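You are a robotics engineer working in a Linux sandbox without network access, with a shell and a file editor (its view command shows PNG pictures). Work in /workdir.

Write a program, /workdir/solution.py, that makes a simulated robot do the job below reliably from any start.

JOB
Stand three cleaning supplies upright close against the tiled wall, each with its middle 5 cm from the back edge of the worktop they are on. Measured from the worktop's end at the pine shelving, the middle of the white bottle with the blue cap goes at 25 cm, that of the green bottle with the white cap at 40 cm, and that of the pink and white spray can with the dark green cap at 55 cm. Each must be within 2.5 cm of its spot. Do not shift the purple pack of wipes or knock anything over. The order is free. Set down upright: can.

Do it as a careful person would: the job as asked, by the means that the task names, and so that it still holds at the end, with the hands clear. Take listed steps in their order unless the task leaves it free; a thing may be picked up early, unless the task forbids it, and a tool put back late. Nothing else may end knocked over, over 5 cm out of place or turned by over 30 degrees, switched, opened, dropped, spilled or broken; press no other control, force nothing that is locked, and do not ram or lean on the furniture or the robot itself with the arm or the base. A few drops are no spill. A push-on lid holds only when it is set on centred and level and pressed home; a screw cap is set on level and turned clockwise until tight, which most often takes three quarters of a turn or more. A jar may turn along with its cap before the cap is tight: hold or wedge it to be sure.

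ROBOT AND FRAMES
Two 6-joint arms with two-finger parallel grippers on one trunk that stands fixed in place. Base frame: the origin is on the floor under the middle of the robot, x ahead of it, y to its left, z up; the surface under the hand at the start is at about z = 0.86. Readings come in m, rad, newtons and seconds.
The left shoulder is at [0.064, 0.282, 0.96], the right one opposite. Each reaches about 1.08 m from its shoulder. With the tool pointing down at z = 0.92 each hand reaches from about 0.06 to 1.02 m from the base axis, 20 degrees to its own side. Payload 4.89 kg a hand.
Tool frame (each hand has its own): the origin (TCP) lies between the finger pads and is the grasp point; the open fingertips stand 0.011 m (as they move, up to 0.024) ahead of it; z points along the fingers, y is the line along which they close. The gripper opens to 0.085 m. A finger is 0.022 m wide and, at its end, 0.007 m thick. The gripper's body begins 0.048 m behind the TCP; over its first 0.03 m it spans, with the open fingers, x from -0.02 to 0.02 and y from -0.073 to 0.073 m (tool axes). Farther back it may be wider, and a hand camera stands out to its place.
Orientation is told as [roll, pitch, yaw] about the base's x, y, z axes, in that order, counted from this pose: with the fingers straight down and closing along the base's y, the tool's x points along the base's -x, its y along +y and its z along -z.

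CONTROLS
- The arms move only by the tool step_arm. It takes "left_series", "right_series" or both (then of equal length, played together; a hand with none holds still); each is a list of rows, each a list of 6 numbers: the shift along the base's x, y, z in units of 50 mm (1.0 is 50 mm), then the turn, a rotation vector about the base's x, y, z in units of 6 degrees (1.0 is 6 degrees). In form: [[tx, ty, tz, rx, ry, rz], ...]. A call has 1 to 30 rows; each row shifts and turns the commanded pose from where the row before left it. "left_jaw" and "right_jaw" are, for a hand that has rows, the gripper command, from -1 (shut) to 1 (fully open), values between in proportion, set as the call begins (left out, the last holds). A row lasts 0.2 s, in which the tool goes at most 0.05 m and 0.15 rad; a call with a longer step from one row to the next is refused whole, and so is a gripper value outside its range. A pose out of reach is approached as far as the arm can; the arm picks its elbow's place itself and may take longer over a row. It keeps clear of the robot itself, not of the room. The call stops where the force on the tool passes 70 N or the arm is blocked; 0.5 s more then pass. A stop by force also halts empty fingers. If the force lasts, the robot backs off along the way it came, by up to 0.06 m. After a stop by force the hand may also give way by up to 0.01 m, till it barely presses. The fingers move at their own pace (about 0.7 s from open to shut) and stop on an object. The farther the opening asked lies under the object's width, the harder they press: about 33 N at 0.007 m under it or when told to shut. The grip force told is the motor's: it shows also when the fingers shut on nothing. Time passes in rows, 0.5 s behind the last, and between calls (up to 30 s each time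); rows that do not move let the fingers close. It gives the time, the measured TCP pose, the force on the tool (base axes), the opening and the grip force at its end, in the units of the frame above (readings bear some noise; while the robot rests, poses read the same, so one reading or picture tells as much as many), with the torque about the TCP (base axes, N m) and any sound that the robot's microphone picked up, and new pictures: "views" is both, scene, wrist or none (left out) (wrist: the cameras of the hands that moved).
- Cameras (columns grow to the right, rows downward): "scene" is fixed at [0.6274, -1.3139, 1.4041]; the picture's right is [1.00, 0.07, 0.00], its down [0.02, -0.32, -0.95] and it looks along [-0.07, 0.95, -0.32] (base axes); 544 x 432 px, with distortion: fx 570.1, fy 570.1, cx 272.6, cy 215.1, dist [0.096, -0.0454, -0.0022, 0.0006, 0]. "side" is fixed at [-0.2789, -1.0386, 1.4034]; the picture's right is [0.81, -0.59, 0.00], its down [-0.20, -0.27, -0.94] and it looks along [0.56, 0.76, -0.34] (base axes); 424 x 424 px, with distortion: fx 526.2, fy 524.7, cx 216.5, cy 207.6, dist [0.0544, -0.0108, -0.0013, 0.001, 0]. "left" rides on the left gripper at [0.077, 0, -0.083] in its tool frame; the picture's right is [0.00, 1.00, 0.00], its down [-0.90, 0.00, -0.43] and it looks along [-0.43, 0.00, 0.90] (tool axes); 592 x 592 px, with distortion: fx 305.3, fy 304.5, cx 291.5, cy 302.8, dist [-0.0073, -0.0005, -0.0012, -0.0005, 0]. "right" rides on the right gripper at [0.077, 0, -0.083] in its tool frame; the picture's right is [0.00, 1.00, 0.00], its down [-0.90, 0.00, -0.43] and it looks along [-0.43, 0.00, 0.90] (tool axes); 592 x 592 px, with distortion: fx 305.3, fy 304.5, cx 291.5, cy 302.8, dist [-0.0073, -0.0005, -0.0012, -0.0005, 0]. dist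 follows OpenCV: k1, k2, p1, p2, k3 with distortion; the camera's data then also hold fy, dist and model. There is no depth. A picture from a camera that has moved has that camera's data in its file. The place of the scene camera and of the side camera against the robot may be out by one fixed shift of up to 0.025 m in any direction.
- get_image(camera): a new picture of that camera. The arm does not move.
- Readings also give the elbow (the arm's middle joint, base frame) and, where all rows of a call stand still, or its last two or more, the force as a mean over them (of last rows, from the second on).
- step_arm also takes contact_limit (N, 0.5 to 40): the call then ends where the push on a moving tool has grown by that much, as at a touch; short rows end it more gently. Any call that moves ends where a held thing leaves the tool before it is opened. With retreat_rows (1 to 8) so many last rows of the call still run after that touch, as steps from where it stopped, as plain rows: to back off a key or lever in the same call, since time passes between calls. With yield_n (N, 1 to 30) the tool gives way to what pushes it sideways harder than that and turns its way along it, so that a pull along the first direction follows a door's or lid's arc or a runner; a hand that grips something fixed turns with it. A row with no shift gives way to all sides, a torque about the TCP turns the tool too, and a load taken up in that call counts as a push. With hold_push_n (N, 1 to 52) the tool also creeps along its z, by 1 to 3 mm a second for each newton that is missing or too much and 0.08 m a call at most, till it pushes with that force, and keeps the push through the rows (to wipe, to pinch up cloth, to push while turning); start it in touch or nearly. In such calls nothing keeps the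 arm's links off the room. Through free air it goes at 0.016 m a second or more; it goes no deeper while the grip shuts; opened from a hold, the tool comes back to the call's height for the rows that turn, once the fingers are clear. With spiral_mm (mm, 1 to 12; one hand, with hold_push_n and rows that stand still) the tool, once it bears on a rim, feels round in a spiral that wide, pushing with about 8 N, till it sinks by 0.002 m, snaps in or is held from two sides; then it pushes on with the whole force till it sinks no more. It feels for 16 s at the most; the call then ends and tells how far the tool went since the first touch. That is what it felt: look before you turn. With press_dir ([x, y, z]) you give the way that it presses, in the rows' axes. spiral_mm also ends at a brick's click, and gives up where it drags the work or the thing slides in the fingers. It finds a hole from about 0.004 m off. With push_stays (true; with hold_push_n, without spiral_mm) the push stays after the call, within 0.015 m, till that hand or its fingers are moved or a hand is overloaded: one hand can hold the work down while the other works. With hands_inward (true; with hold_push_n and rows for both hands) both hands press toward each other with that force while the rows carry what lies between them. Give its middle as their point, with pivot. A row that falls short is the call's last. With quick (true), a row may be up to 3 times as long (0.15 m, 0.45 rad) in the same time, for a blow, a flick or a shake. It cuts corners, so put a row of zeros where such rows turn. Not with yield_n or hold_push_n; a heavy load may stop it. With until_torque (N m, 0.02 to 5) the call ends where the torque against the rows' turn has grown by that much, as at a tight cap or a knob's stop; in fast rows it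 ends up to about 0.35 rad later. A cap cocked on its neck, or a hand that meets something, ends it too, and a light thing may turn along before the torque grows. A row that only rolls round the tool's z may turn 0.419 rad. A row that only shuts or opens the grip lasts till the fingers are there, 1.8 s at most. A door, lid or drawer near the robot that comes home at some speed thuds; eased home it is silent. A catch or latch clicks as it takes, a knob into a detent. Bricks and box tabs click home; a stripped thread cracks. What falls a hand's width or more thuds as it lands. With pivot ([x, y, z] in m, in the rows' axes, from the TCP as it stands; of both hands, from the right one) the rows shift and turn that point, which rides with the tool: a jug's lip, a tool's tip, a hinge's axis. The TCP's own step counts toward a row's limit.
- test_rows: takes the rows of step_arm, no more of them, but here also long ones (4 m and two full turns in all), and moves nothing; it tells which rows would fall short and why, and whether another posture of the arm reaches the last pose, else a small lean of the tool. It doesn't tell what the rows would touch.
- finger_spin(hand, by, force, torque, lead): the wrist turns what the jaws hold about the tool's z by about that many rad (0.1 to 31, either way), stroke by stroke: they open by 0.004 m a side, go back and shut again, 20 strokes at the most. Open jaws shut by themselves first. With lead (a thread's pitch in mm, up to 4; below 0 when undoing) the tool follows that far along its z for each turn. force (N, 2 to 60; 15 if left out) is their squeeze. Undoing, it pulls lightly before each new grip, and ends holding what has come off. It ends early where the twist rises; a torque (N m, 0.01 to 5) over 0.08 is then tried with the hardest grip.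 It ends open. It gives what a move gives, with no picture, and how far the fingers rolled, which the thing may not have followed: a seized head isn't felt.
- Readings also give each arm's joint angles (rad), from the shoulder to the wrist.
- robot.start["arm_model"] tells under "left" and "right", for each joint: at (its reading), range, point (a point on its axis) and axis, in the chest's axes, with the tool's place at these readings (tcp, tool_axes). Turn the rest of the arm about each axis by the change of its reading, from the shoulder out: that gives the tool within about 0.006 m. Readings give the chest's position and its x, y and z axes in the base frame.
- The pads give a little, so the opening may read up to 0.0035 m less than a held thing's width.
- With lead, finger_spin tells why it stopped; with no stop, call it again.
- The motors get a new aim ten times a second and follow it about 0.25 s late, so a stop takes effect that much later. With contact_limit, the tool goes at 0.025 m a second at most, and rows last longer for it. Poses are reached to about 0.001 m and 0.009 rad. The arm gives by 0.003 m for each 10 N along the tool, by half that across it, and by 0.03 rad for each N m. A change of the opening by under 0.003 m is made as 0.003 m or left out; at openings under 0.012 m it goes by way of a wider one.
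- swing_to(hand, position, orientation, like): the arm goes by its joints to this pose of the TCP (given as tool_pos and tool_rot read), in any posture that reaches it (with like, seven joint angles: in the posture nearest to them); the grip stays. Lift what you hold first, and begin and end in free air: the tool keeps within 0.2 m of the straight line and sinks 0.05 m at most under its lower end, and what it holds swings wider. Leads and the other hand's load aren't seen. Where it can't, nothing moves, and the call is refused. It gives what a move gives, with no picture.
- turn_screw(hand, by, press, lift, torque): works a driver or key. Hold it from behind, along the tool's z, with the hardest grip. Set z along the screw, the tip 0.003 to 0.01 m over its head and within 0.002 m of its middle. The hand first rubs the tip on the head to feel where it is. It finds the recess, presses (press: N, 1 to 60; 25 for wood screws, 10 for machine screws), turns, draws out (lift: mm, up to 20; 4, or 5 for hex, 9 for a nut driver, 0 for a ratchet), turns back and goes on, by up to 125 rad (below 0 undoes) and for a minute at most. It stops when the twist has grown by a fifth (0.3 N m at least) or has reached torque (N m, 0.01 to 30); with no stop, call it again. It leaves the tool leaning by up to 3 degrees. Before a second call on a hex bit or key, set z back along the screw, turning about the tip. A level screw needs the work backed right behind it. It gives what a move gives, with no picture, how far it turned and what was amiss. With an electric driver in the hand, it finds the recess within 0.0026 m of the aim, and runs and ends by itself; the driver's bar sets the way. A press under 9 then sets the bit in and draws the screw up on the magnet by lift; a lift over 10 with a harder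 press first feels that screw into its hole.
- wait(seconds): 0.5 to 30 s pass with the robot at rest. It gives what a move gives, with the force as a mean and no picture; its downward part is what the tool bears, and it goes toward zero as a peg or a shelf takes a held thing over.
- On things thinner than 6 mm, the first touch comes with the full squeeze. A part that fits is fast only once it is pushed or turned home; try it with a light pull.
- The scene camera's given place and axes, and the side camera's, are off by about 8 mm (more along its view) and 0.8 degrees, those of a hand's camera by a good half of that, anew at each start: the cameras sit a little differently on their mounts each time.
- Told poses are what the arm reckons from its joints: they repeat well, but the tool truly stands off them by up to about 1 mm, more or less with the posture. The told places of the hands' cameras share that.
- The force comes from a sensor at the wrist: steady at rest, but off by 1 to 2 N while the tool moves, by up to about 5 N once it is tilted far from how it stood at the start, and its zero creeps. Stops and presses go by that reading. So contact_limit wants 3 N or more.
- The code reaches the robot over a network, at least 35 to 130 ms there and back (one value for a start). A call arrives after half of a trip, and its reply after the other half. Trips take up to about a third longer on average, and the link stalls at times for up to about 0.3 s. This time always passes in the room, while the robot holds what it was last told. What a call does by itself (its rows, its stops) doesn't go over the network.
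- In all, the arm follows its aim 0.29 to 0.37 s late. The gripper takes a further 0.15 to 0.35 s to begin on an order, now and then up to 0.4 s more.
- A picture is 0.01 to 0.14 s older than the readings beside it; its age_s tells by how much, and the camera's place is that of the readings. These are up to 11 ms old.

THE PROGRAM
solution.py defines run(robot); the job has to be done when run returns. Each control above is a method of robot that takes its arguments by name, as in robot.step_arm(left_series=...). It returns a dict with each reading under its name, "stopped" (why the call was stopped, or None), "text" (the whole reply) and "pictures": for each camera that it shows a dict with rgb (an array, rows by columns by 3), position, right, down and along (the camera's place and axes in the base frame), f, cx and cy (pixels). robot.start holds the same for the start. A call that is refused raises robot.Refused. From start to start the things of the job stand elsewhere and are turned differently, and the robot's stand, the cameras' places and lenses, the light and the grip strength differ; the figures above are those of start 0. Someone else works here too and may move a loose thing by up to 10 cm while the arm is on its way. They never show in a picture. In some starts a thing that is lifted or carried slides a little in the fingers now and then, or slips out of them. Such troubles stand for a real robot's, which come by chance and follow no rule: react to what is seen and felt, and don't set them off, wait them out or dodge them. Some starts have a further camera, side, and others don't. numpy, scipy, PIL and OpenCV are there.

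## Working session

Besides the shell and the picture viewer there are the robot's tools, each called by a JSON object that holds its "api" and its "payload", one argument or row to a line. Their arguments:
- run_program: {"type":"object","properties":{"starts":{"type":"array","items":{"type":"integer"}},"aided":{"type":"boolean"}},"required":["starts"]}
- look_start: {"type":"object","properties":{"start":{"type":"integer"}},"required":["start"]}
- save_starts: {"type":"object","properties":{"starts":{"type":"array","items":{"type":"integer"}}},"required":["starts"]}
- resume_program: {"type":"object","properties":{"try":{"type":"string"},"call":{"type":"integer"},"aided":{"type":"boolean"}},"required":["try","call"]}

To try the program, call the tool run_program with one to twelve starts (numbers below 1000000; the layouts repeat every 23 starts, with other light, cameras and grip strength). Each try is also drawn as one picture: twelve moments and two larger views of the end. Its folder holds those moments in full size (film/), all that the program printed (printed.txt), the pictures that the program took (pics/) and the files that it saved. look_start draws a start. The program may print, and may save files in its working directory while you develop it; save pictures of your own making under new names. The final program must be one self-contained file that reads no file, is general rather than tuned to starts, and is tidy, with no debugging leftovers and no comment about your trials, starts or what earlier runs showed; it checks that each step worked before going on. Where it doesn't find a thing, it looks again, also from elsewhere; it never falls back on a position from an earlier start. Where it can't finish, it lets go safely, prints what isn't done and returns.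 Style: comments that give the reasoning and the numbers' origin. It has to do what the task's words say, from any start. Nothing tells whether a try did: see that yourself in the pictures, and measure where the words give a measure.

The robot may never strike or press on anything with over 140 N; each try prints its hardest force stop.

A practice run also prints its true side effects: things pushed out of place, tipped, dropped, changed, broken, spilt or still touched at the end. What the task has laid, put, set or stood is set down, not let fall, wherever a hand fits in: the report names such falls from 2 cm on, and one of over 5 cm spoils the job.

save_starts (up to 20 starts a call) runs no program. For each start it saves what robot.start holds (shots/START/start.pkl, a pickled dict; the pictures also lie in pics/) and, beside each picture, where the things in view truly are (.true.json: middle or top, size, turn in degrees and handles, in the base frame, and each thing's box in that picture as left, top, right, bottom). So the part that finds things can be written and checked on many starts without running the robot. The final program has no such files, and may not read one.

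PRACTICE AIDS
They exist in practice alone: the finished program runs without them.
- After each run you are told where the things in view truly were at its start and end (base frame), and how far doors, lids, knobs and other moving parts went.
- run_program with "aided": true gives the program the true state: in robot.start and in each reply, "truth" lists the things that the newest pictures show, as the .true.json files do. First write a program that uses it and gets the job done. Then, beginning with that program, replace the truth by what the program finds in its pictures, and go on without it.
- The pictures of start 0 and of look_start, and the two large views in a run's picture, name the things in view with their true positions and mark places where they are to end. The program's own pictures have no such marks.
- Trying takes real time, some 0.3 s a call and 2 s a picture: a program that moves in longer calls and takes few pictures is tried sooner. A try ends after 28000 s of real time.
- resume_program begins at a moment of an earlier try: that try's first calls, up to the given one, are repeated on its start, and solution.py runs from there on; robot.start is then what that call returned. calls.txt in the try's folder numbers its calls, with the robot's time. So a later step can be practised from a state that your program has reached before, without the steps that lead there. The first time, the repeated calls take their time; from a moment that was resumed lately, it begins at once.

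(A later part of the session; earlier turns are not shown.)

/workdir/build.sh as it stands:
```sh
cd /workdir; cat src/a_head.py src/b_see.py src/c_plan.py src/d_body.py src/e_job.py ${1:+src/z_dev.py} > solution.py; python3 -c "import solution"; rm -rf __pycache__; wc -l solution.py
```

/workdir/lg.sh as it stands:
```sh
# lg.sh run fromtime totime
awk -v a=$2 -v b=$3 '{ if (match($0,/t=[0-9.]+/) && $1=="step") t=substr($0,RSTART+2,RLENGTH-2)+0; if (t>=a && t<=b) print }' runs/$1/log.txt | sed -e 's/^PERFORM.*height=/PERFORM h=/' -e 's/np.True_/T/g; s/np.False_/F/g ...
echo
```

{"api": "run_program", "payload": {
  "starts": [151,130,152,155],
  "aided": true
}}

```text
start 151: the program ran to its end; ended at 368 s after 165 calls; force stops 0; side effects: polish aerosol tipped; polish aerosol is still touched; polish aerosol/cap is still touched; picture: runs/017_start151/film.png
truly, at the start (base frame, m): cream cleaner middle [0.528, 0.534, 0.963], turned 0.0 degrees; kitchen unit worktop top [0.591, -0.053, 0.86], turned -90.0 degrees; washing-up liquid middle [0.272, 0.446, 0.972], turned 0.0 degrees; air freshener can middle [0.263, 0.097, 0.957], turned -17.0 degrees; pack of floor wipes middle [0.321, -0.152, 0.886], turned 141.0 degrees; cream cleaner flip lid middle [0.528, 0.534, 1.07], turned to -0.0 degrees (shut 0.0, open 150.0); towel roll middle [0.616, 0.68, 1.051]; vinegar mister button middle [0.703, 0.57, 0.981], slid to -0.0 (shut 0.0, open 0.004); vinegar mister cap middle [0.703, 0.57, 0.978], turned -70.0 degrees; water mister button middle [0.734, 0.521, 0.981], slid to -0.0 (shut 0.0, open 0.004); water mister cap middle [0.734, 0.521, 0.978], turned -70.0 degrees; wooden scrubbing brush middle [0.54, 0.43, 0.907], turned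 0.0 degrees; soap mister button middle [0.75, 0.578, 0.981], slid to -0.0 (shut 0.0, open 0.004); soap mister cap middle [0.75, 0.578, 0.978], turned -70.0 degrees; lid middle [0.263, 0.097, 1.05], turned -17.0 degrees; vinegar mister middle [0.703, 0.57, 0.915], turned -70.0 degrees
truly, at the end (base frame, m): cream cleaner middle [0.528, 0.534, 0.963], turned 0.0 degrees; kitchen unit worktop top [0.591, -0.053, 0.86], turned -90.0 degrees; washing-up liquid middle [0.936, 0.192, 0.973], turned 178.0 degrees; air freshener can middle [0.07, 0.29, 0.825], turned 107.0 degrees; pack of floor wipes middle [0.321, -0.152, 0.886], turned 141.0 degrees
truly, parts that move: cream cleaner flip lid turns from 0 (shut) to 150 (open) degrees: -0 at the start, -0 to -0 on the way, -0 at the end; vinegar mister button slides from 0 (shut) to 4 (open) mm: -0 at the start, -0 to -0 on the way, -0 at the end; water mister button slides from 0 (shut) to 4 (open) mm: -0 at the start, -0 to -0 on the way, -0 at the end; soap mister button slides from 0 (shut) to 4 (open) mm: -0 at the start, -0 to -0 on the way, -0 at the end; sign slider slides from 0 (shut) to 58 (open) mm: 0 at the start, 0 to 0 on the way, 0 at the end
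RESULT spray can
no low pick
RESULT green bottle
clock 368 real 463 pics 67

start 130: the program ran to its end; ended at 1092 s after 456 calls; force stops 0; side effects: none; picture: runs/017_start130/film.png
truly, at the start (base frame, m): cream cleaner middle [0.409, 0.117, 0.963], turned 0.0 degrees; kitchen unit worktop top [0.591, -0.303, 0.86], turned -90.0 degrees; washing-up liquid middle [0.269, -0.114, 0.972], turned 0.0 degrees; air freshener can middle [0.457, -0.173, 0.957], turned 29.0 degrees; pack of floor wipes middle [0.332, -0.801, 0.886], turned -100.0 degrees; cream cleaner flip lid middle [0.409, 0.117, 1.07], turned to -0.0 degrees (shut 0.0, open 150.0); lid middle [0.457, -0.173, 1.05], turned 29.0 degrees; wooden scrubbing brush middle [0.54, 0.18, 0.907], turned 0.0 degrees; sponge middle [0.53, -0.27, 0.876]; steel scourer middle [0.64, -0.33, 0.877]; vinegar bowl middle [0.55, -0.44, 0.894], turned 0.0 degrees; nail brush middle [0.615, -0.08, 0.877], turned 88.0 degrees; spray arm middle [0.545, -0.07, 0.868], turned 84.0 degrees; water jug middle [0.78, -0.44, 0.965], turned -160.0 degrees; water mister button middle [0.734, 0.271, 0.981], slid to -0.0 (shut 0.0, open 0.004); water mister cap middle [0.734, 0.271, 0.978], turned -70.0 degrees
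truly, at the end (base frame, m): cream cleaner middle [0.409, 0.117, 0.963], turned 0.0 degrees; kitchen unit worktop top [0.591, -0.303, 0.86], turned -90.0 degrees; washing-up liquid middle [0.649, -0.101, 0.973], turned 138.0 degrees; air freshener can middle [0.937, -0.205, 0.957], turned 31.0 degrees; pack of floor wipes middle [0.332, -0.801, 0.886], turned -100.0 degrees; sesame jar middle [0.582, 0.468, 1.544], turned -90.0 degrees; sign slider middle [0.592, 0.473, 1.278], slid to 0.0 (shut 0.0, open 0.058); semolina jar middle [0.562, 0.598, 1.539], turned -92.0 degrees; dishwasher sign middle [0.621, 0.478, 1.278], turned 0.0 degrees; cream cleaner flip lid middle [0.409, 0.117, 1.07], turned to -0.0 degrees (shut 0.0, open 150.0)
truly, parts that move: cream cleaner flip lid turns from 0 (shut) to 150 (open) degrees: -0 at the start, -0 to -0 on the way, -0 at the end; water mister button slides from 0 (shut) to 4 (open) mm: -0 at the start, -0 to -0 on the way, -0 at the end; sign slider slides from 0 (shut) to 58 (open) mm: 0 at the start, 0 to 0 on the way, 0 at the end; vinegar mister button slides from 0 (shut) to 4 (open) mm: -0 at the start, -0 to -0 on the way, -0 at the end; soap mister button slides from 0 (shut) to 4 (open) mm: -0 at the start, -0 to -0 on the way, -0 at the end; top kitchen unit drawer slides from 0 (shut) to 655 (open) mm: 0 at the start, 0 to 0 on the way, 0 at the end
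no low pick
RESULT spray can
no low pick
RESULT green bottle
clock 1092 real 1148 pics 170

start 152: the program ran to its end; ended at 656 s after 305 calls; force stops 0; side effects: none; picture: runs/017_start152/film.png
truly, at the start (base frame, m): cream cleaner middle [0.491, 0.11, 0.963], turned 0.0 degrees; kitchen unit worktop top [0.591, -0.303, 0.86], turned -90.0 degrees; washing-up liquid middle [0.257, 0.195, 0.972], turned 0.0 degrees; air freshener can middle [0.46, 0.194, 0.957], turned 126.0 degrees; pack of floor wipes middle [0.273, -0.44, 0.886], turned 78.0 degrees; lid middle [0.46, 0.194, 1.05], turned 126.0 degrees; cream cleaner flip lid middle [0.491, 0.11, 1.07], turned to -0.0 degrees (shut 0.0, open 150.0); towel roll middle [0.616, 0.43, 1.051]; wooden scrubbing brush middle [0.54, 0.18, 0.907], turned 0.0 degrees; vinegar mister button middle [0.703, 0.32, 0.981], slid to -0.0 (shut 0.0, open 0.004); vinegar mister cap middle [0.703, 0.32, 0.978], turned -70.0 degrees; sponge middle [0.53, -0.27, 0.876]; water mister button middle [0.734, 0.271, 0.981], slid to -0.0 (shut 0.0, open 0.004); water mister cap middle [0.734, 0.271, 0.978], turned -70.0 degrees; nail brush middle [0.615, -0.08, 0.877], turned 88.0 degrees; spray arm middle [0.545, -0.07, 0.868], turned 84.0 degrees
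truly, at the end (base frame, m): cream cleaner middle [0.491, 0.11, 0.963], turned 0.0 degrees; kitchen unit worktop top [0.591, -0.303, 0.86], turned -90.0 degrees; washing-up liquid middle [0.939, -0.059, 0.972], turned 156.0 degrees; air freshener can middle [0.935, -0.207, 0.957], turned 156.0 degrees; pack of floor wipes middle [0.273, -0.44, 0.886], turned 78.0 degrees; sesame jar middle [0.582, 0.468, 1.544], turned -90.0 degrees; sign slider middle [0.592, 0.473, 1.278], slid to 0.0 (shut 0.0, open 0.058); semolina jar middle [0.562, 0.598, 1.539], turned -92.0 degrees; dishwasher sign middle [0.621, 0.478, 1.278], turned 0.0 degrees
truly, parts that move: cream cleaner flip lid turns from 0 (shut) to 150 (open) degrees: -0 at the start, -0 to -0 on the way, -0 at the end; vinegar mister button slides from 0 (shut) to 4 (open) mm: -0 at the start, -0 to -0 on the way, -0 at the end; water mister button slides from 0 (shut) to 4 (open) mm: -0 at the start, -0 to -0 on the way, -0 at the end; soap mister button slides from 0 (shut) to 4 (open) mm: -0 at the start, -0 to -0 on the way, -0 at the end; top kitchen unit drawer slides from 0 (shut) to 655 (open) mm: 0 at the start, 0 to 0 on the way, 0 at the end; tub light button slides from 0 (shut) to 2 (open) mm: -0 at the start, -0 to -0 on the way, -0 at the end; second kitchen unit drawer slides from 0 (shut) to 655 (open) mm: 0 at the start, 0 to 0 on the way, 0 at the end; sign slider slides from 0 (shut) to 58 (open) mm: 0 at the start, 0 to 0 on the way, 0 at the end
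no low pick
RESULT spray can
no low pick
RESULT green bottle
clock 656 real 659 pics 115

start 155: the program ran to its end; ended at 417 s after 187 calls; force stops 0; side effects: none; picture: runs/017_start155/film.png
truly, at the start (base frame, m): cream cleaner middle [0.232, 0.177, 0.963], turned 0.0 degrees; kitchen unit worktop top [0.591, -0.303, 0.86], turned -90.0 degrees; washing-up liquid middle [0.41, 0.193, 0.972], turned 0.0 degrees; air freshener can middle [0.391, -0.158, 0.957], turned 24.0 degrees; pack of floor wipes middle [0.355, -0.418, 0.886], turned -104.0 degrees; lid middle [0.391, -0.158, 1.05], turned 24.0 degrees; cream cleaner flip lid middle [0.232, 0.177, 1.07], turned to -0.0 degrees (shut 0.0, open 150.0); sponge middle [0.53, -0.27, 0.876]; wooden scrubbing brush middle [0.54, 0.18, 0.907], turned 0.0 degrees; nail brush middle [0.615, -0.08, 0.877], turned 88.0 degrees; spray arm middle [0.545, -0.07, 0.868], turned 84.0 degrees; steel scourer middle [0.64, -0.33, 0.877]; vinegar bowl middle [0.55, -0.44, 0.894], turned 0.0 degrees; towel roll middle [0.616, 0.43, 1.051]; vinegar mister button middle [0.703, 0.32, 0.981], slid to -0.0 (shut 0.0, open 0.004); vinegar mister cap middle [0.703, 0.32, 0.978], turned -70.0 degrees
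truly, at the end (base frame, m): cream cleaner middle [0.232, 0.177, 0.963], turned 0.0 degrees; kitchen unit worktop top [0.591, -0.303, 0.86], turned -90.0 degrees; washing-up liquid middle [0.939, -0.055, 0.973], turned -21.0 degrees; air freshener can middle [0.938, -0.205, 0.957], turned 23.0 degrees; pack of floor wipes middle [0.355, -0.418, 0.886], turned -104.0 degrees; sesame jar middle [0.582, 0.468, 1.544], turned -90.0 degrees; sign slider middle [0.592, 0.473, 1.278], slid to 0.0 (shut 0.0, open 0.058); cream cleaner flip lid middle [0.232, 0.177, 1.07], turned to -0.0 degrees (shut 0.0, open 150.0); dishwasher sign middle [0.621, 0.478, 1.278], turned 0.0 degrees
truly, parts that move: cream cleaner flip lid turns from 0 (shut) to 150 (open) degrees: -0 at the start, -0 to -0 on the way, -0 at the end; vinegar mister button slides from 0 (shut) to 4 (open) mm: -0 at the start, -0 to -0 on the way, -0 at the end; sign slider slides from 0 (shut) to 58 (open) mm: 0 at the start, 0 to 0 on the way, 0 at the end; water mister button slides from 0 (shut) to 4 (open) mm: -0 at the start, -0 to -0 on the way, -0 at the end; soap mister button slides from 0 (shut) to 4 (open) mm: -0 at the start, -0 to -0 on the way, -0 at the end; top kitchen unit drawer slides from 0 (shut) to 655 (open) mm: 0 at the start, 0 to 0 on the way, 0 at the end
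no low pick
RESULT spray can
no low pick
RESULT green bottle
clock 417 real 415 pics 73
```

```bash
cd /workdir; rm -f src/y_exp.py; sh build.sh dev; grep -c "low grip" solution.py; grep -E "^P |^SURVEY|LEFT|held thing" runs/017_start151/log.txt | sed 's/np.True_/T/g; s/np.False_/F/g' | cut -c1-200 | head -30
```

```text
1462 solution.py
0
P room 0.990 0.592 0.0
SURVEY 4 [('white', [0.528, 0.533, 0.96], -3, T, '', 89, 0.57), ('green', [0.271, 0.444, 0.96], -15, T, '', 89, 0.66), ('spray', [0.263, 0.097, 0.96], 0, T, '', 90, 0.46)]
P spray l h138 t49 w0 yaw 20 op85 ->[0.2 0.4] 
  step l t=50.4 [0.254, 0.093, 1.131, 0.852, 0.34] w 0.0175 F [-1.6, 0.2, -1.2] {} stopped in row 6 (left hand): the held thing left the tool; the commanded pose is now the measured one
P   stop t=50 stopped in row 6 (left hand): the held thing left the tool; the comman
P The spray can needs another try: it slipped out of the fingers.
SURVEY 8 [('white', [0.528, 0.533, 0.96], -4, T, '', 90, 0.55), ('green', [0.271, 0.444, 0.96], 6, T, '', 90, 0.64), ('spray', [0.064, 0.287, 0.825], -162, F, '', 0, 0.21)]
P survey views 8 ['white', 'green', 'spray']
P RESULT spray can
P green l h125 t47 w0 yaw 166 op85 ->[0.2 0.4] 
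P   slid h144 b8 t47
SURVEY 8 [('white', [0.528, 0.533, 0.96], -4, T, '', 90, 0.54), ('green', [0.789, 0.191, 0.96], -19, T, '', 89, 0.46), ('spray', [0.064, 0.287, 0.825], -162, F, '', 0, 0.22)]
P survey views 8 ['white', 'green', 'spray']
P no low pick
P RESULT green bottle
P green l h125 t47 w0 yaw -29 op85 ->[0.05 0.4 ] 
  step l t=226.3 [0.781, 0.196, 1.118, 0.82, -0.525] w 0.0188 F [-1.7, -0.4, -1.0] {} stopped in row 6 (left hand): the held thing left the tool; the commanded pose is now the measured one
P   stop t=226 stopped in row 6 (left hand): the held thing left the tool; the comman
P The green bottle needs another try: it slipped out of the fingers.
SURVEY 8 [('white', [0.528, 0.533, 0.96], -4, T, '', 90, 0.55), ('green', [0.789, 0.19, 0.96], 156, T, '', 90, 0.45), ('spray', [0.064, 0.287, 0.825], -163, F, '', 0, 0.22)]
P survey views 8 ['white', 'green', 'spray']
P green l h125 t47 w0 yaw -23 op85 ->[0.05 0.4 ] 
SURVEY 8 [('white', [0.528, 0.533, 0.96], -4, T, '', 90, 0.54), ('green', [0.936, 0.189, 0.96], -9, T, '', 89, 0.3), ('spray', [0.065, 0.288, 0.825], -162, F, '', 0, 0.22)]
P survey views 8 ['white', 'green', 'spray']
P clock 368 real 463 pics 67
```

View /workdir/runs/016_start151/film.png

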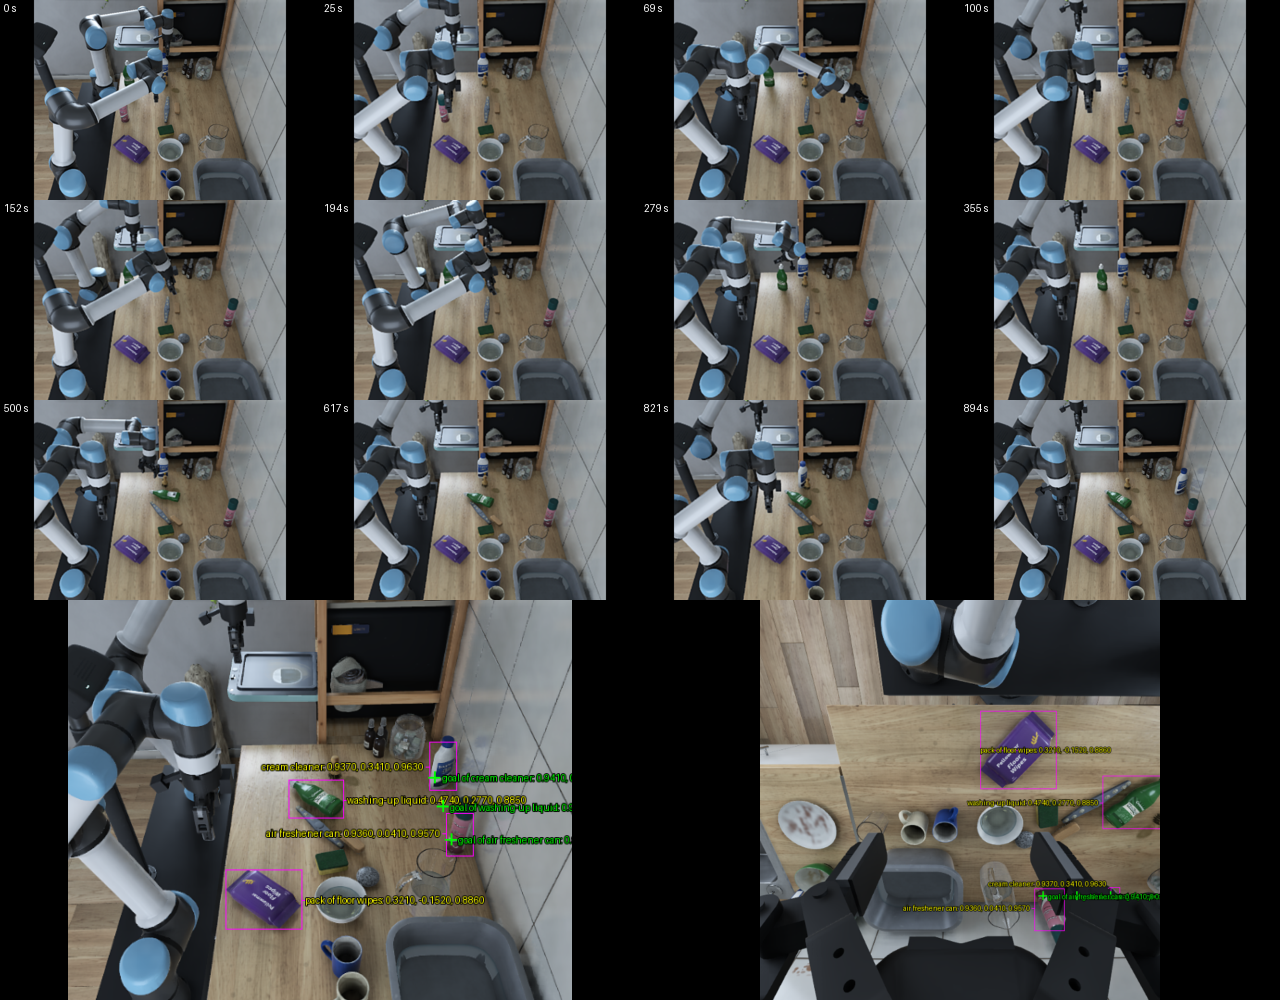

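```bash
cd /workdir; wc -l src/*.py; cat src/a_head.py; cat src/e_job.py
```

```text
  264 src/a_head.py
  327 src/b_see.py
  430 src/c_plan.py
  106 src/d_body.py
  285 src/e_job.py
   62 src/x_aided.py
   16 src/x_collect.py
   53 src/x_offsets.py
   20 src/y_drop.py
   50 src/z_dev.py
 1613 total
"""Stand three cleaning supplies in a row against the tiled wall.

The hand cameras find the worktop's back edge and end, and the supplies by fitting their outlines.
Each supply is gripped by its body with the tool tilted forward (pointing straight down, the arms
don't reach the wall), carried along a path that was checked against a model of the room, lowered
until it touches, let go and measured again.

Units are metres and radians. A tool pose is (x, y, z, tilt, yaw): the fingers point `tilt` away
from straight down toward the heading `yaw`, and always close along a level line.
"""
import itertools
from contextlib import suppress
from dataclasses import dataclass, replace
from functools import cache, partial

import cv2
import numpy as np
from scipy.optimize import minimize
from scipy.spatial.distance import cdist
from scipy.spatial.transform import Rotation

UP = np.array([0.0, 0.0, 1.0])
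DEG = np.pi / 180
HANDS = ("left", "right")

# From the job and the robot's description.
WORKTOP_Z = 0.86
SPOT_DEPTH = 0.05
FULL_OPENING = 0.085

# The furniture's sizes, measured in hand-camera pictures. They hang on the worktop's corner at the
# wall and the shelving, which is looked for at every start.
WORKTOP_DEPTH = 0.80
WORKTOP_LENGTH = 1.30
SHELVING_DEPTH = 0.497
PLATE_Z = 0.797  # the plate that the arms stand on, just in front of the worktop


class Trouble(Exception):
    """A step did not work out; the job looks again and goes on from what it then sees."""


def wrap(angle):
    return (angle + np.pi) % (2 * np.pi) - np.pi


def heading(yaw):
    return np.array([np.cos(yaw), np.sin(yaw), 0.0])


def shifted(pose, shift):
    return pose + np.r_[shift, 0, 0]


def tool_axes(pose):
    """The tool's x, y and z as the columns of a matrix, for one pose or an array of them."""
    tilt, yaw = pose[..., 3], pose[..., 4]
    st, ct, sy, cy = np.sin(tilt), np.cos(tilt), np.sin(yaw), np.cos(yaw)
    rows = [[-ct * cy, -sy, st * cy], [-ct * sy, cy, st * sy], [-st, 0 * st, -ct]]
    return np.stack([np.stack(row, -1) for row in rows], -2)


# ---------------------------------------------------------------------------------------------
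# The supplies and the room
# ---------------------------------------------------------------------------------------------

FINE_CIRCLE = np.array([(np.cos(a), np.sin(a), 1) for a in np.arange(0, 360, 5) * DEG])
CIRCLE = FINE_CIRCLE[::3]


@dataclass(frozen=True, eq=False)
class Supply:
    """A supply's spot and shape. A ring is (height, half of the wide side, half of the thin side),
    read off close-up pictures."""
    name: str
    spot: float  # its middle's distance from the worktop's end
    body: tuple  # rings
    cap: tuple  # rings
    colours: tuple  # all but white, which each of them has
    cap_colour: str
    telltale: tuple  # the colour that gives it away, and the height of that colour's middle
    grips: tuple  # (height, tilt in degrees) that keep the gripper's body clear of it, best first

    @property
    def height(self):
        return self.cap[-1][0]

    def half_widths(self, height):
        rings = np.array(self.body + self.cap)
        return tuple(np.interp(height, rings[:, 0], rings[:, k]) for k in (1, 2))

    @property
    def is_round(self):
        return self.body[0][1] == self.body[0][2]


WHITE = Supply(
    "white bottle", 0.25,
    body=((0, .039, .022), (.148, .040, .023), (.172, .029, .020), (.189, .019, .019)),
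    cap=((.189, .019, .019), (.215, .019, .019)),
    colours=("blue",), cap_colour="blue", telltale=("blue", .203),
    grips=((.14, 55), (.145, 47), (.135, 63), (.16, 38), (.172, 27)))
GREEN = Supply(
    "green bottle", 0.40,
    body=((0, .0345, .0215), (.030, .0355, .0225), (.062, .033, .021), (.100, .0365, .023),
          (.125, .0365, .023), (.145, .0315, .021), (.196, .013, .013)),
    cap=((.196, .015, .015), (.212, .015, .015), (.213, .0085, .0085), (.226, .0085, .0085)),
    colours=("green",), cap_colour="white", telltale=("green", .11),
    grips=((.12, 55), (.125, 47), (.12, 63), (.14, 37)))
CAN = Supply(
    "spray can", 0.55,
    body=((0, .028, .028), (.164, .028, .028)),
    cap=((.164, .0275, .0275), (.210, .0265, .0265), (.216, .020, .020)),
    colours=("pink", "teal"), cap_colour="teal", telltale=("teal", .19),
    grips=((.135, 56), (.135, 63), (.138, 49)))
SUPPLIES = (WHITE, GREEN, CAN)


@dataclass(frozen=True, eq=False)
class Placement:
    """Where a supply is: its foot's middle, and its wide side, thin side and axis as columns."""
    supply: Supply
    foot: np.ndarray
    axes: np.ndarray

    @classmethod
    def standing(cls, supply, x, y, yaw, level=WORKTOP_Z):
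        axes = np.column_stack([heading(yaw), heading(yaw + np.pi / 2), UP])
        return cls(supply, np.array([x, y, level]), axes)

    @classmethod
    def lying(cls, supply, x, y, yaw, level=WORKTOP_Z, on_edge=False):
        """On its flat side or its narrow edge, with its middle over (x, y) and its cap toward `yaw`."""
        middle = np.array([x, y, level + max(ring[1 if on_edge else 2] for ring in supply.body)])
        across = heading(yaw + np.pi / 2)
        axes = np.column_stack([*((UP, -across) if on_edge else (across, UP)), heading(yaw)])
        return cls(supply, middle - heading(yaw) * supply.height / 2, axes)

    @property
    def upright(self):
        return self.axes[2, 2] > 0.9

    @property
    def on_edge(self):
        return abs(self.axes[2, 0]) > 0.5

    @property
    def middle(self):
        return self.at(self.supply.height / 2)

    @property
    def lowest(self):
        return self.surface(self.supply.body + self.supply.cap)[:, 2].min()

    @property
    def yaw(self):
        way = self.axes[:, 0 if self.upright else 2]
        return np.arctan2(way[1], way[0])

    def at(self, height):
        return self.foot + height * self.axes[:, 2]

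    def put(self, point, yaw, upright):
        """The supply elsewhere on the worktop: upright, or lying on the side that it lies on now."""
        kind = self.standing if upright else partial(self.lying, on_edge=self.on_edge)
        return kind(self.supply, point[0], point[1], yaw)

    def turned(self, turn, pivot):
        """The placement turned about a point by a rotation vector."""
        matrix = Rotation.from_rotvec(turn).as_matrix()
        return Placement(self.supply, pivot + matrix @ (self.foot - pivot), matrix @ self.axes)

    def distance(self, other):
        """How far the foot or the top is from the other placement's, whichever is farther."""
        return max(np.linalg.norm(self.at(h) - other.at(h)) for h in (0, self.supply.height))

    def surface(self, rings, circle=CIRCLE):
        """Points round each of the rings."""
        oval = np.sign(circle) * abs(circle) ** 0.7  # the bottles are boxier than an ellipse
        local = np.array([(oval if wide > thin else circle) * (wide, thin, height)
                          for height, wide, thin in rings])
        return self.foot + local.reshape(-1, 3) @ self.axes.T

    def spheres(self):
        """Two rows of spheres (x, y, z, radius) that fill the shape, for clearance checks."""
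        heights = np.linspace(0.02, self.supply.height - 0.012, 9)
        wide, thin = self.supply.half_widths(heights)
        rows = [np.column_stack([side * (wide - thin), 0 * wide, heights]) for side in (-1, 1)]
        return np.column_stack([self.foot + np.vstack(rows) @ self.axes.T, np.tile(thin, 2)])


@dataclass(frozen=True, eq=False)
class Grasp:
    """How a supply sits in the hand: the TCP is `height` over its foot and `back` short of its
    axis, and the tool is tilted by `tilt` when the supply is upright."""
    supply: Supply
    height: float
    back: float
    tilt: float
    across_wide: bool = False

    @property
    def width(self):
        return 2 * self.supply.half_widths(self.height)[0 if self.across_wide else 1]

    @property
    def firm(self):
        """Held by its narrow edges, a bottle twists out of the fingers as soon as it slides."""
        return self.supply.is_round or not self.across_wide

    def in_tool(self):
        axis = -np.array([np.sin(self.tilt), 0, np.cos(self.tilt)])
        away = np.array([-np.cos(self.tilt), 0, np.sin(self.tilt)])
        wide = np.cross(axis, away) if self.across_wide else away
        axes = np.column_stack([wide, np.cross(axis, wide), axis])
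        return Placement(self.supply, self.back * away - self.height * axis, axes)

    def held_at(self, pose):
        """Where the supply is when the tool has that pose."""
        inside, axes = self.in_tool(), tool_axes(pose)
        return Placement(self.supply, pose[:3] + axes @ inside.foot, axes @ inside.axes)

    def pose(self, placement, yaw):
        """The tool's pose, with that yaw, that holds the supply at a placement."""
        axis = placement.axes[:, 2]
        pose = np.array([0, 0, 0, self.tilt - np.arctan2(axis @ heading(yaw), axis[2]), yaw])
        return shifted(pose, placement.foot - tool_axes(pose) @ self.in_tool().foot)


@dataclass(frozen=True)
class Room:
    """The worktop's corner at the wall and the shelving, and the heading that faces the wall."""
    x: float
    y: float
    yaw: float

    def local(self, points):
        """Points as (distance from the back edge, distance from the end, height over the top)."""
        offset = points - np.array([self.x, self.y, WORKTOP_Z])
        return offset @ self._axes()

    def point(self, depth, along, height=0.0):
        local = np.stack(np.broadcast_arrays(depth, along, height), -1)
        return np.array([self.x, self.y, WORKTOP_Z]) + local @ self._axes().T

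    def _axes(self):
        return np.column_stack([-heading(self.yaw), heading(self.yaw - np.pi / 2), UP])

    def bears(self, placement):
        """Whether there is something under a supply's middle at its level."""
        depth, along, height = self.local(placement.middle)
        if height > 0:
            return 0.01 < depth < WORKTOP_DEPTH and 0 < along < WORKTOP_LENGTH
        return depth > WORKTOP_DEPTH and (abs(placement.middle[:2]) < (0.2, 0.45)).all()

    def drop(self, placement):
        """How far a supply's lowest point is over the worktop, or over the plate in front of it."""
        return placement.lowest - (WORKTOP_Z if self.local(placement.middle)[0] < WORKTOP_DEPTH else PLATE_Z)

    def off_spot(self, placement):
        """How far a supply is from standing on its spot."""
        if not placement.upright:
            return np.inf
        return np.linalg.norm(placement.foot - self.point(SPOT_DEPTH, placement.supply.spot))


# ---------------------------------------------------------------------------------------------
# The job
# ---------------------------------------------------------------------------------------------

def stations(left, right):
    """Poses for both hands, each given as (x, y, z, tilt in degrees)."""
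    return {hand: np.array([*pose[:3], pose[3] * DEG, 0]) for hand, pose in zip(HANDS, (left, right))}


# Close to the robot and half a metre over the worktop, so they are free wherever the room stands.
PARKED = stations((0.27, 0.33, 1.42, 0), (0.27, -0.33, 1.42, 0))
IN_FRONT = stations((0.36, 0.20, 1.37, 0), (0.36, -0.25, 1.37, 0))
LOOKING_UP = stations((0.40, 0.15, 1.42, 25), (0.40, -0.25, 1.42, 25))
LOOKING_BACK = stations((0.30, 0.15, 1.35, -30), (0.30, -0.25, 1.35, -35))

SURE = 0.15  # likeness: a supply that is there scores 0.22 and more, a chance match 0.11 at most
ON_SPOT = 0.016  # the 0.025 allowed, less the error of the measuring
AIM_DEPTH = SPOT_DEPTH + 0.004  # leaves a bottle's 0.04 half width some more room to the tiles
NUDGE = 0.012  # a supply that shows farther than this from where it was found has been moved
SLOW, LOADED = 0.12, 0.16  # speeds: of the hand around a supply, and with one in its fingers
MOST_TRIES = 10  # for each supply
MOST_CARRIES = 8


class Job:
    """Looks, moves one supply, and looks again, until all of them stand on their spots."""

    def __init__(self, robot):
        self.body = Body(robot)
        self.arms = {hand: Arm(robot.start, hand) for hand in HANDS}
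        self.mounts, self.room, self.views, self.placements = {}, None, [], {}
        self.tries, self.missed_picks, self.close_views = dict.fromkeys(SUPPLIES, 0), [], []

    def planner(self):
        return Planner(self.arms, self.room, self.body.poses(), self.placements, self.missed_picks)

    def look(self, hand):
        return self.body.view(hand).remounted(*self.mounts[hand])

    def go(self, hand, pose):
        route = self.planner().route(hand, self.body.pose(hand), pose)
        if route is None:
            raise Trouble(f"the {hand} arm has no clear way")
        self.body.move(hand, route[1:])

    def visit(self, poses):
        """Brings the empty hands to their poses, and returns those that got there."""
        arrived = []
        for hand, pose in poses.items():
            with suppress(Trouble):
                self.go(hand, pose)
                arrived.append(hand)
        return arrived

    def over_worktop(self, left=0.23, right=0.62):
        """Stations that look down on the back of the worktop, that far from its end."""
        return stations(*((*self.room.point(0.42, along, 0.40), 22) for along in (left, right)))

    # -- Looking ------------------------------------------------------------------------------

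    def take_bearings(self):
        """Finds the cameras' mounts and the room: roughly from afar, then from over the worktop."""
        shots = {hand: [] for hand in HANDS}

        def measure(hands):
            for hand in hands:
                tool = self.body.pose(hand)[:3], self.body.axes(hand)
                shots[hand].append((self.body.view(hand), tool))
                self.mounts[hand] = find_mount(*zip(*shots[hand]))
            views = [view.remounted(*self.mounts[hand]) for hand in HANDS for view, _ in shots[hand]]
            self.room = find_room(views) or self.room

        self.body.follow({hand: [shifted(pose, 0.09 * UP)] for hand, pose in self.body.poses().items()})
        for poses in (IN_FRONT, LOOKING_UP, PARKED):
            self.body.follow({hand: [pose] for hand, pose in poses.items()})
            measure(HANDS)
            if self.room:
                return measure(self.visit(self.over_worktop()))
        raise Trouble("the worktop's back edge and end were not found")

    def survey(self):
        """Finds the supplies afresh from two stations a hand, and from more while one is missing.
        Close looks that have set an earlier finding right count too."""
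        self.views = self.close_views[-2:]
        tour = [self.over_worktop(), IN_FRONT, PARKED, LOOKING_BACK, self.over_worktop(0.4, 0.75)]
        for count, poses in enumerate(tour, 1):
            self.views += [self.look(hand) for hand in self.visit(poses)]
            if count >= 2:
                matches = [find(self.views, supply, self.room) for supply in SUPPLIES]
                self.placements = {placement.supply: placement for placement, score in matches if score > SURE}
                if len(self.placements) == len(SUPPLIES):
                    break
        self.visit(PARKED)

    # -- Deciding -----------------------------------------------------------------------------

    def spots(self, placement):
        supply = placement.supply
        return [Placement.standing(supply, *self.room.point(AIM_DEPTH, supply.spot)[:2], self.room.yaw)]

    def is_free(self, goal, leaving):
        return self.room.bears(goal) and is_bare(self.views, goal, leaving)

    def stopovers(self, placement, upright=True):
        """Placements for a supply on bare bits of the worktop's front, where the arms are freest."""
        alongs = sorted(np.arange(0.2, 0.9, 0.075), key=lambda along: abs(self.room.point(0, along)[1]))
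        for turn, along in itertools.product([0] if upright else [90, -90, 45, -45], alongs):
            stopover = placement.put(self.room.point(0.64, along), self.room.yaw + turn * DEG, upright)
            if self.is_free(stopover, placement):
                yield stopover

    def surroundings(self, placement, upright=True, turns=(0, 45, -45, 90, -90)):
        """Placements close to a supply, the closest first, with bare worktop all the way there."""
        shifts = [0] + [length * heading(placement.yaw + way * DEG)
                        for length in (0.05, 0.10, 0.15) for way in range(0, 360, 45)]
        yaw = self.room.yaw if upright else placement.yaw
        for shift, turn in itertools.product(shifts, turns):
            way = [placement.put(placement.middle + share * shift, yaw + share * turn * DEG, upright)
                   for share in (0.5, 1)]
            if all(self.is_free(step, placement) for step in way):
                yield way[-1]

    def begin(self, recipe, placement, planner):
        """The transfer that begins the best of the first few ways to follow a recipe, or None."""
        (goals, means), *rest = recipe
        found = []
        for transfer in filter(None, (planner.transfer(placement, goal, means) for goal in goals(placement))):
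            later = Planner(self.arms, self.room, PARKED, self.placements | {placement.supply: transfer.goal})
            if not rest:
                return transfer
            if onward := self.begin(rest, transfer.goal, later):
                found.append(replace(transfer, merit=transfer.merit + onward.merit))
            if len(found) == 8:
                break
        return best_of(found)

    def next_transfer(self):
        """Lying supplies go first, since the hand needs the most room for them. A recipe is a list of
        steps, each (where to, by what means). Those go first that lift a supply only in a firm grip."""
        firmly, anyhow = (self.spots, Planner.carry_firmly), (self.spots, Planner.carry)
        stand, stand_in_front = (self.surroundings, Planner.shuffle), (self.stopovers, Planner.carry)
        turn = partial(self.surroundings, upright=False), Planner.shuffle
        drag = partial(self.surroundings, upright=False, turns=[0]), Planner.drag
        lay_in_front = partial(self.stopovers, upright=False), Planner.carry
        for_lying = ([firmly], [stand, firmly], [stand], [turn, stand], [drag, stand], [anyhow],
                     [stand_in_front], [lay_in_front, stand], [drag, turn])
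        for_upright = [firmly], [stand, firmly], [anyhow], [stand_in_front, anyhow]
        planner = self.planner()
        for upright, recipes in ((False, for_lying), (True, for_upright)):
            waiting = [placement for supply, placement in self.placements.items() if self.tries[supply] < MOST_TRIES
                       and placement.upright == upright and self.room.off_spot(placement) > ON_SPOT]
            for recipe in recipes:
                if transfer := best_of(self.begin(recipe, placement, planner) for placement in waiting):
                    return transfer
        return None

    # -- Handling -----------------------------------------------------------------------------

    def reach_for(self, transfer):
        """Puts the open fingers around the supply, aiming anew from a picture before each leg."""
        hand, supply, height = transfer.hand, transfer.grasp.supply, transfer.grasp.height
        found, views = self.placements[supply], list(self.views)
        self.go(hand, transfer.entry[0])
        if transfer.opening < FULL_OPENING:
            self.body.set_jaws(hand, transfer.opening)
        # Wide open across a bottle's thin side, the fingers have the room to turn it square.
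        most_turn = (16 if found.upright and transfer.opening - transfer.grasp.width > 0.03 else 8) * DEG
        # One picture tells less well where a lying supply is, and a finger that meets it does no harm.
        most_shift = NUDGE if found.upright else 2 * NUDGE
        for waypoint in transfer.entry[1:]:
            views.append(view := self.look(hand))
            now = refit([view], found, freedoms=2)
            seen = self.placements[supply] = refit(views, self.placements[supply], reaches=(0.005, 0.002))
            moved = found.distance(now) > most_shift or likeness([view], now) < SURE / 2
            if moved or abs(wrap(seen.yaw - found.yaw)) > most_turn:
                self.close_views.append(view)
                raise Trouble("it is not where it was" if moved else "it is turned otherwise than it seemed")
            self.close_views = []
            aim = shifted(waypoint, seen.at(height) - found.at(height))
            self.body.move(hand, [aim], SLOW, contact_limit=6)

    def grip(self, hand, grasp):
        """Shuts the fingers. They turn a bottle square, so their opening tells which side they hold."""
        self.body.set_jaws(hand, 0)
        misfit = lambda grasp: abs(self.body.opening(hand) - grasp.width)
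        grasp = min(grasp, replace(grasp, across_wide=not grasp.across_wide), key=misfit)
        if misfit(grasp) > 0.01:
            raise Trouble(f"the fingers shut to {self.body.opening(hand) * 1000:.0f} mm")
        return GripWatch(self.look(hand), self.body.pose(hand), grasp)

    def holds(self, hand):
        return self.body.opening(hand) > 0.012  # the green cap's tip, less what the pads give

    def has_slid(self, hand, watch):
        if not self.holds(hand):
            raise Trouble("it slipped out of the fingers")
        return watch.has_slid(self.look(hand), self.body.pose(hand))

    def carry(self, hand, watch, path):
        """Follows a path, with a look at the load after each leg and at least every 0.25 m. Returns
        True once the load rests at the path's end, False as soon as the path needs planning anew."""
        *flight, hover, place = path
        goal = watch.grasp.held_at(place)
        legs = [(pose, {}) for pose in sample_path(flight, step=0.25)] + [(hover, {"contact_limit": 5})]
        for pose, options in legs:
            if path_length([self.body.pose(hand), pose]) < 0.005:
                continue
            stopped = self.body.follow({hand: [pose]}, LOADED, **options)
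            if stopped:
                self.body.set_jaws(hand, 0)  # empty fingers need a moment to show it
            if self.has_slid(hand, watch) or stopped:
                return False
        touched = self.body.lower(hand, HOVER + 0.015)
        self.has_slid(hand, watch)
        # A touch at another height than the worktop's is on something else, or with the load askew.
        return touched and watch.grasp.held_at(self.body.pose(hand)).distance(goal) < 0.015

    def set_down(self, hand, watch, goals):
        """Brings the load to the first of the goals that it can reach as it now sits in the hand. If it
        reaches none, or has slid down onto the worktop, it is put down where it is, for a new grip."""
        for _ in range(MOST_CARRIES):
            planner = self.planner()
            ways = (planner.carry(hand, watch.grasp, self.body.pose(hand), goal) for goal in goals)
            way = next(filter(None, ways), None)
            if way and self.carry(hand, watch, way[1]):
                return
            held = watch.grasp.held_at(self.body.pose(hand))
            steady = not 7 * DEG < np.arccos(np.clip(held.axes[2, 2], -1, 1)) < 70 * DEG  # it stands or lies
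            if way is None or steady and self.room.drop(held) < HOVER / 2:
                break
        self.body.lower(hand, max(self.room.drop(held), 0) + 0.015)

    def perform(self, transfer):
        """Moves one supply. However that goes, the hand ends empty and parked."""
        hand, supply, opening = transfer.hand, transfer.grasp.supply, transfer.opening
        self.tries[supply] += 1
        watch = None
        try:
            self.reach_for(transfer)
            origin = self.placements.pop(supply)  # from here on, only a new survey tells where it is
            watch = self.grip(hand, transfer.grasp)
            if transfer.dragged:  # the heaviest of them weighs 7.6 N, and takes less than that to slide
                end = shifted(self.body.pose(hand), transfer.goal.foot - origin.foot)
                self.body.move(hand, [end], SLOW, contact_limit=12)
            else:
                self.set_down(hand, watch, [transfer.goal, *self.stopovers(origin), origin])
                opening = FULL_OPENING
        except Trouble as trouble:
            print(f"The {supply.name} needs another try: {trouble}.")
            if watch is None:
                self.missed_picks.append(transfer.entry[-1])
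        if self.holds(hand):
            self.body.set_jaws(hand, opening)
        _, path = self.planner().way_out(hand, self.body.pose(hand), supply, self.body.opening(hand))
        self.body.follow({hand: path[1:]}, SLOW)
        self.visit({hand: PARKED[hand]})
        if self.body.opening(hand) < FULL_OPENING - 0.002:
            self.body.set_jaws(hand, FULL_OPENING)

    def report(self):
        for supply in SUPPLIES:
            placement = self.placements.get(supply)
            if placement is None:
                print(f"Not done: the {supply.name} was not found.")
            elif not placement.upright:
                print(f"Not done: the {supply.name} lies on its side.")
            else:
                off = self.room.off_spot(placement)
                print(f"{'Done' if off <= ON_SPOT else 'Not done'}: the {supply.name} stands "
                      f"{off * 1000:.0f} mm from its spot.")


def run(robot):
    job = Job(robot)
    try:
        job.take_bearings()
        job.survey()
        while transfer := job.next_transfer():
            job.perform(transfer)
            job.survey()
    except Trouble as trouble:
        print(f"Stopped: {trouble}.")
    job.report()
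```

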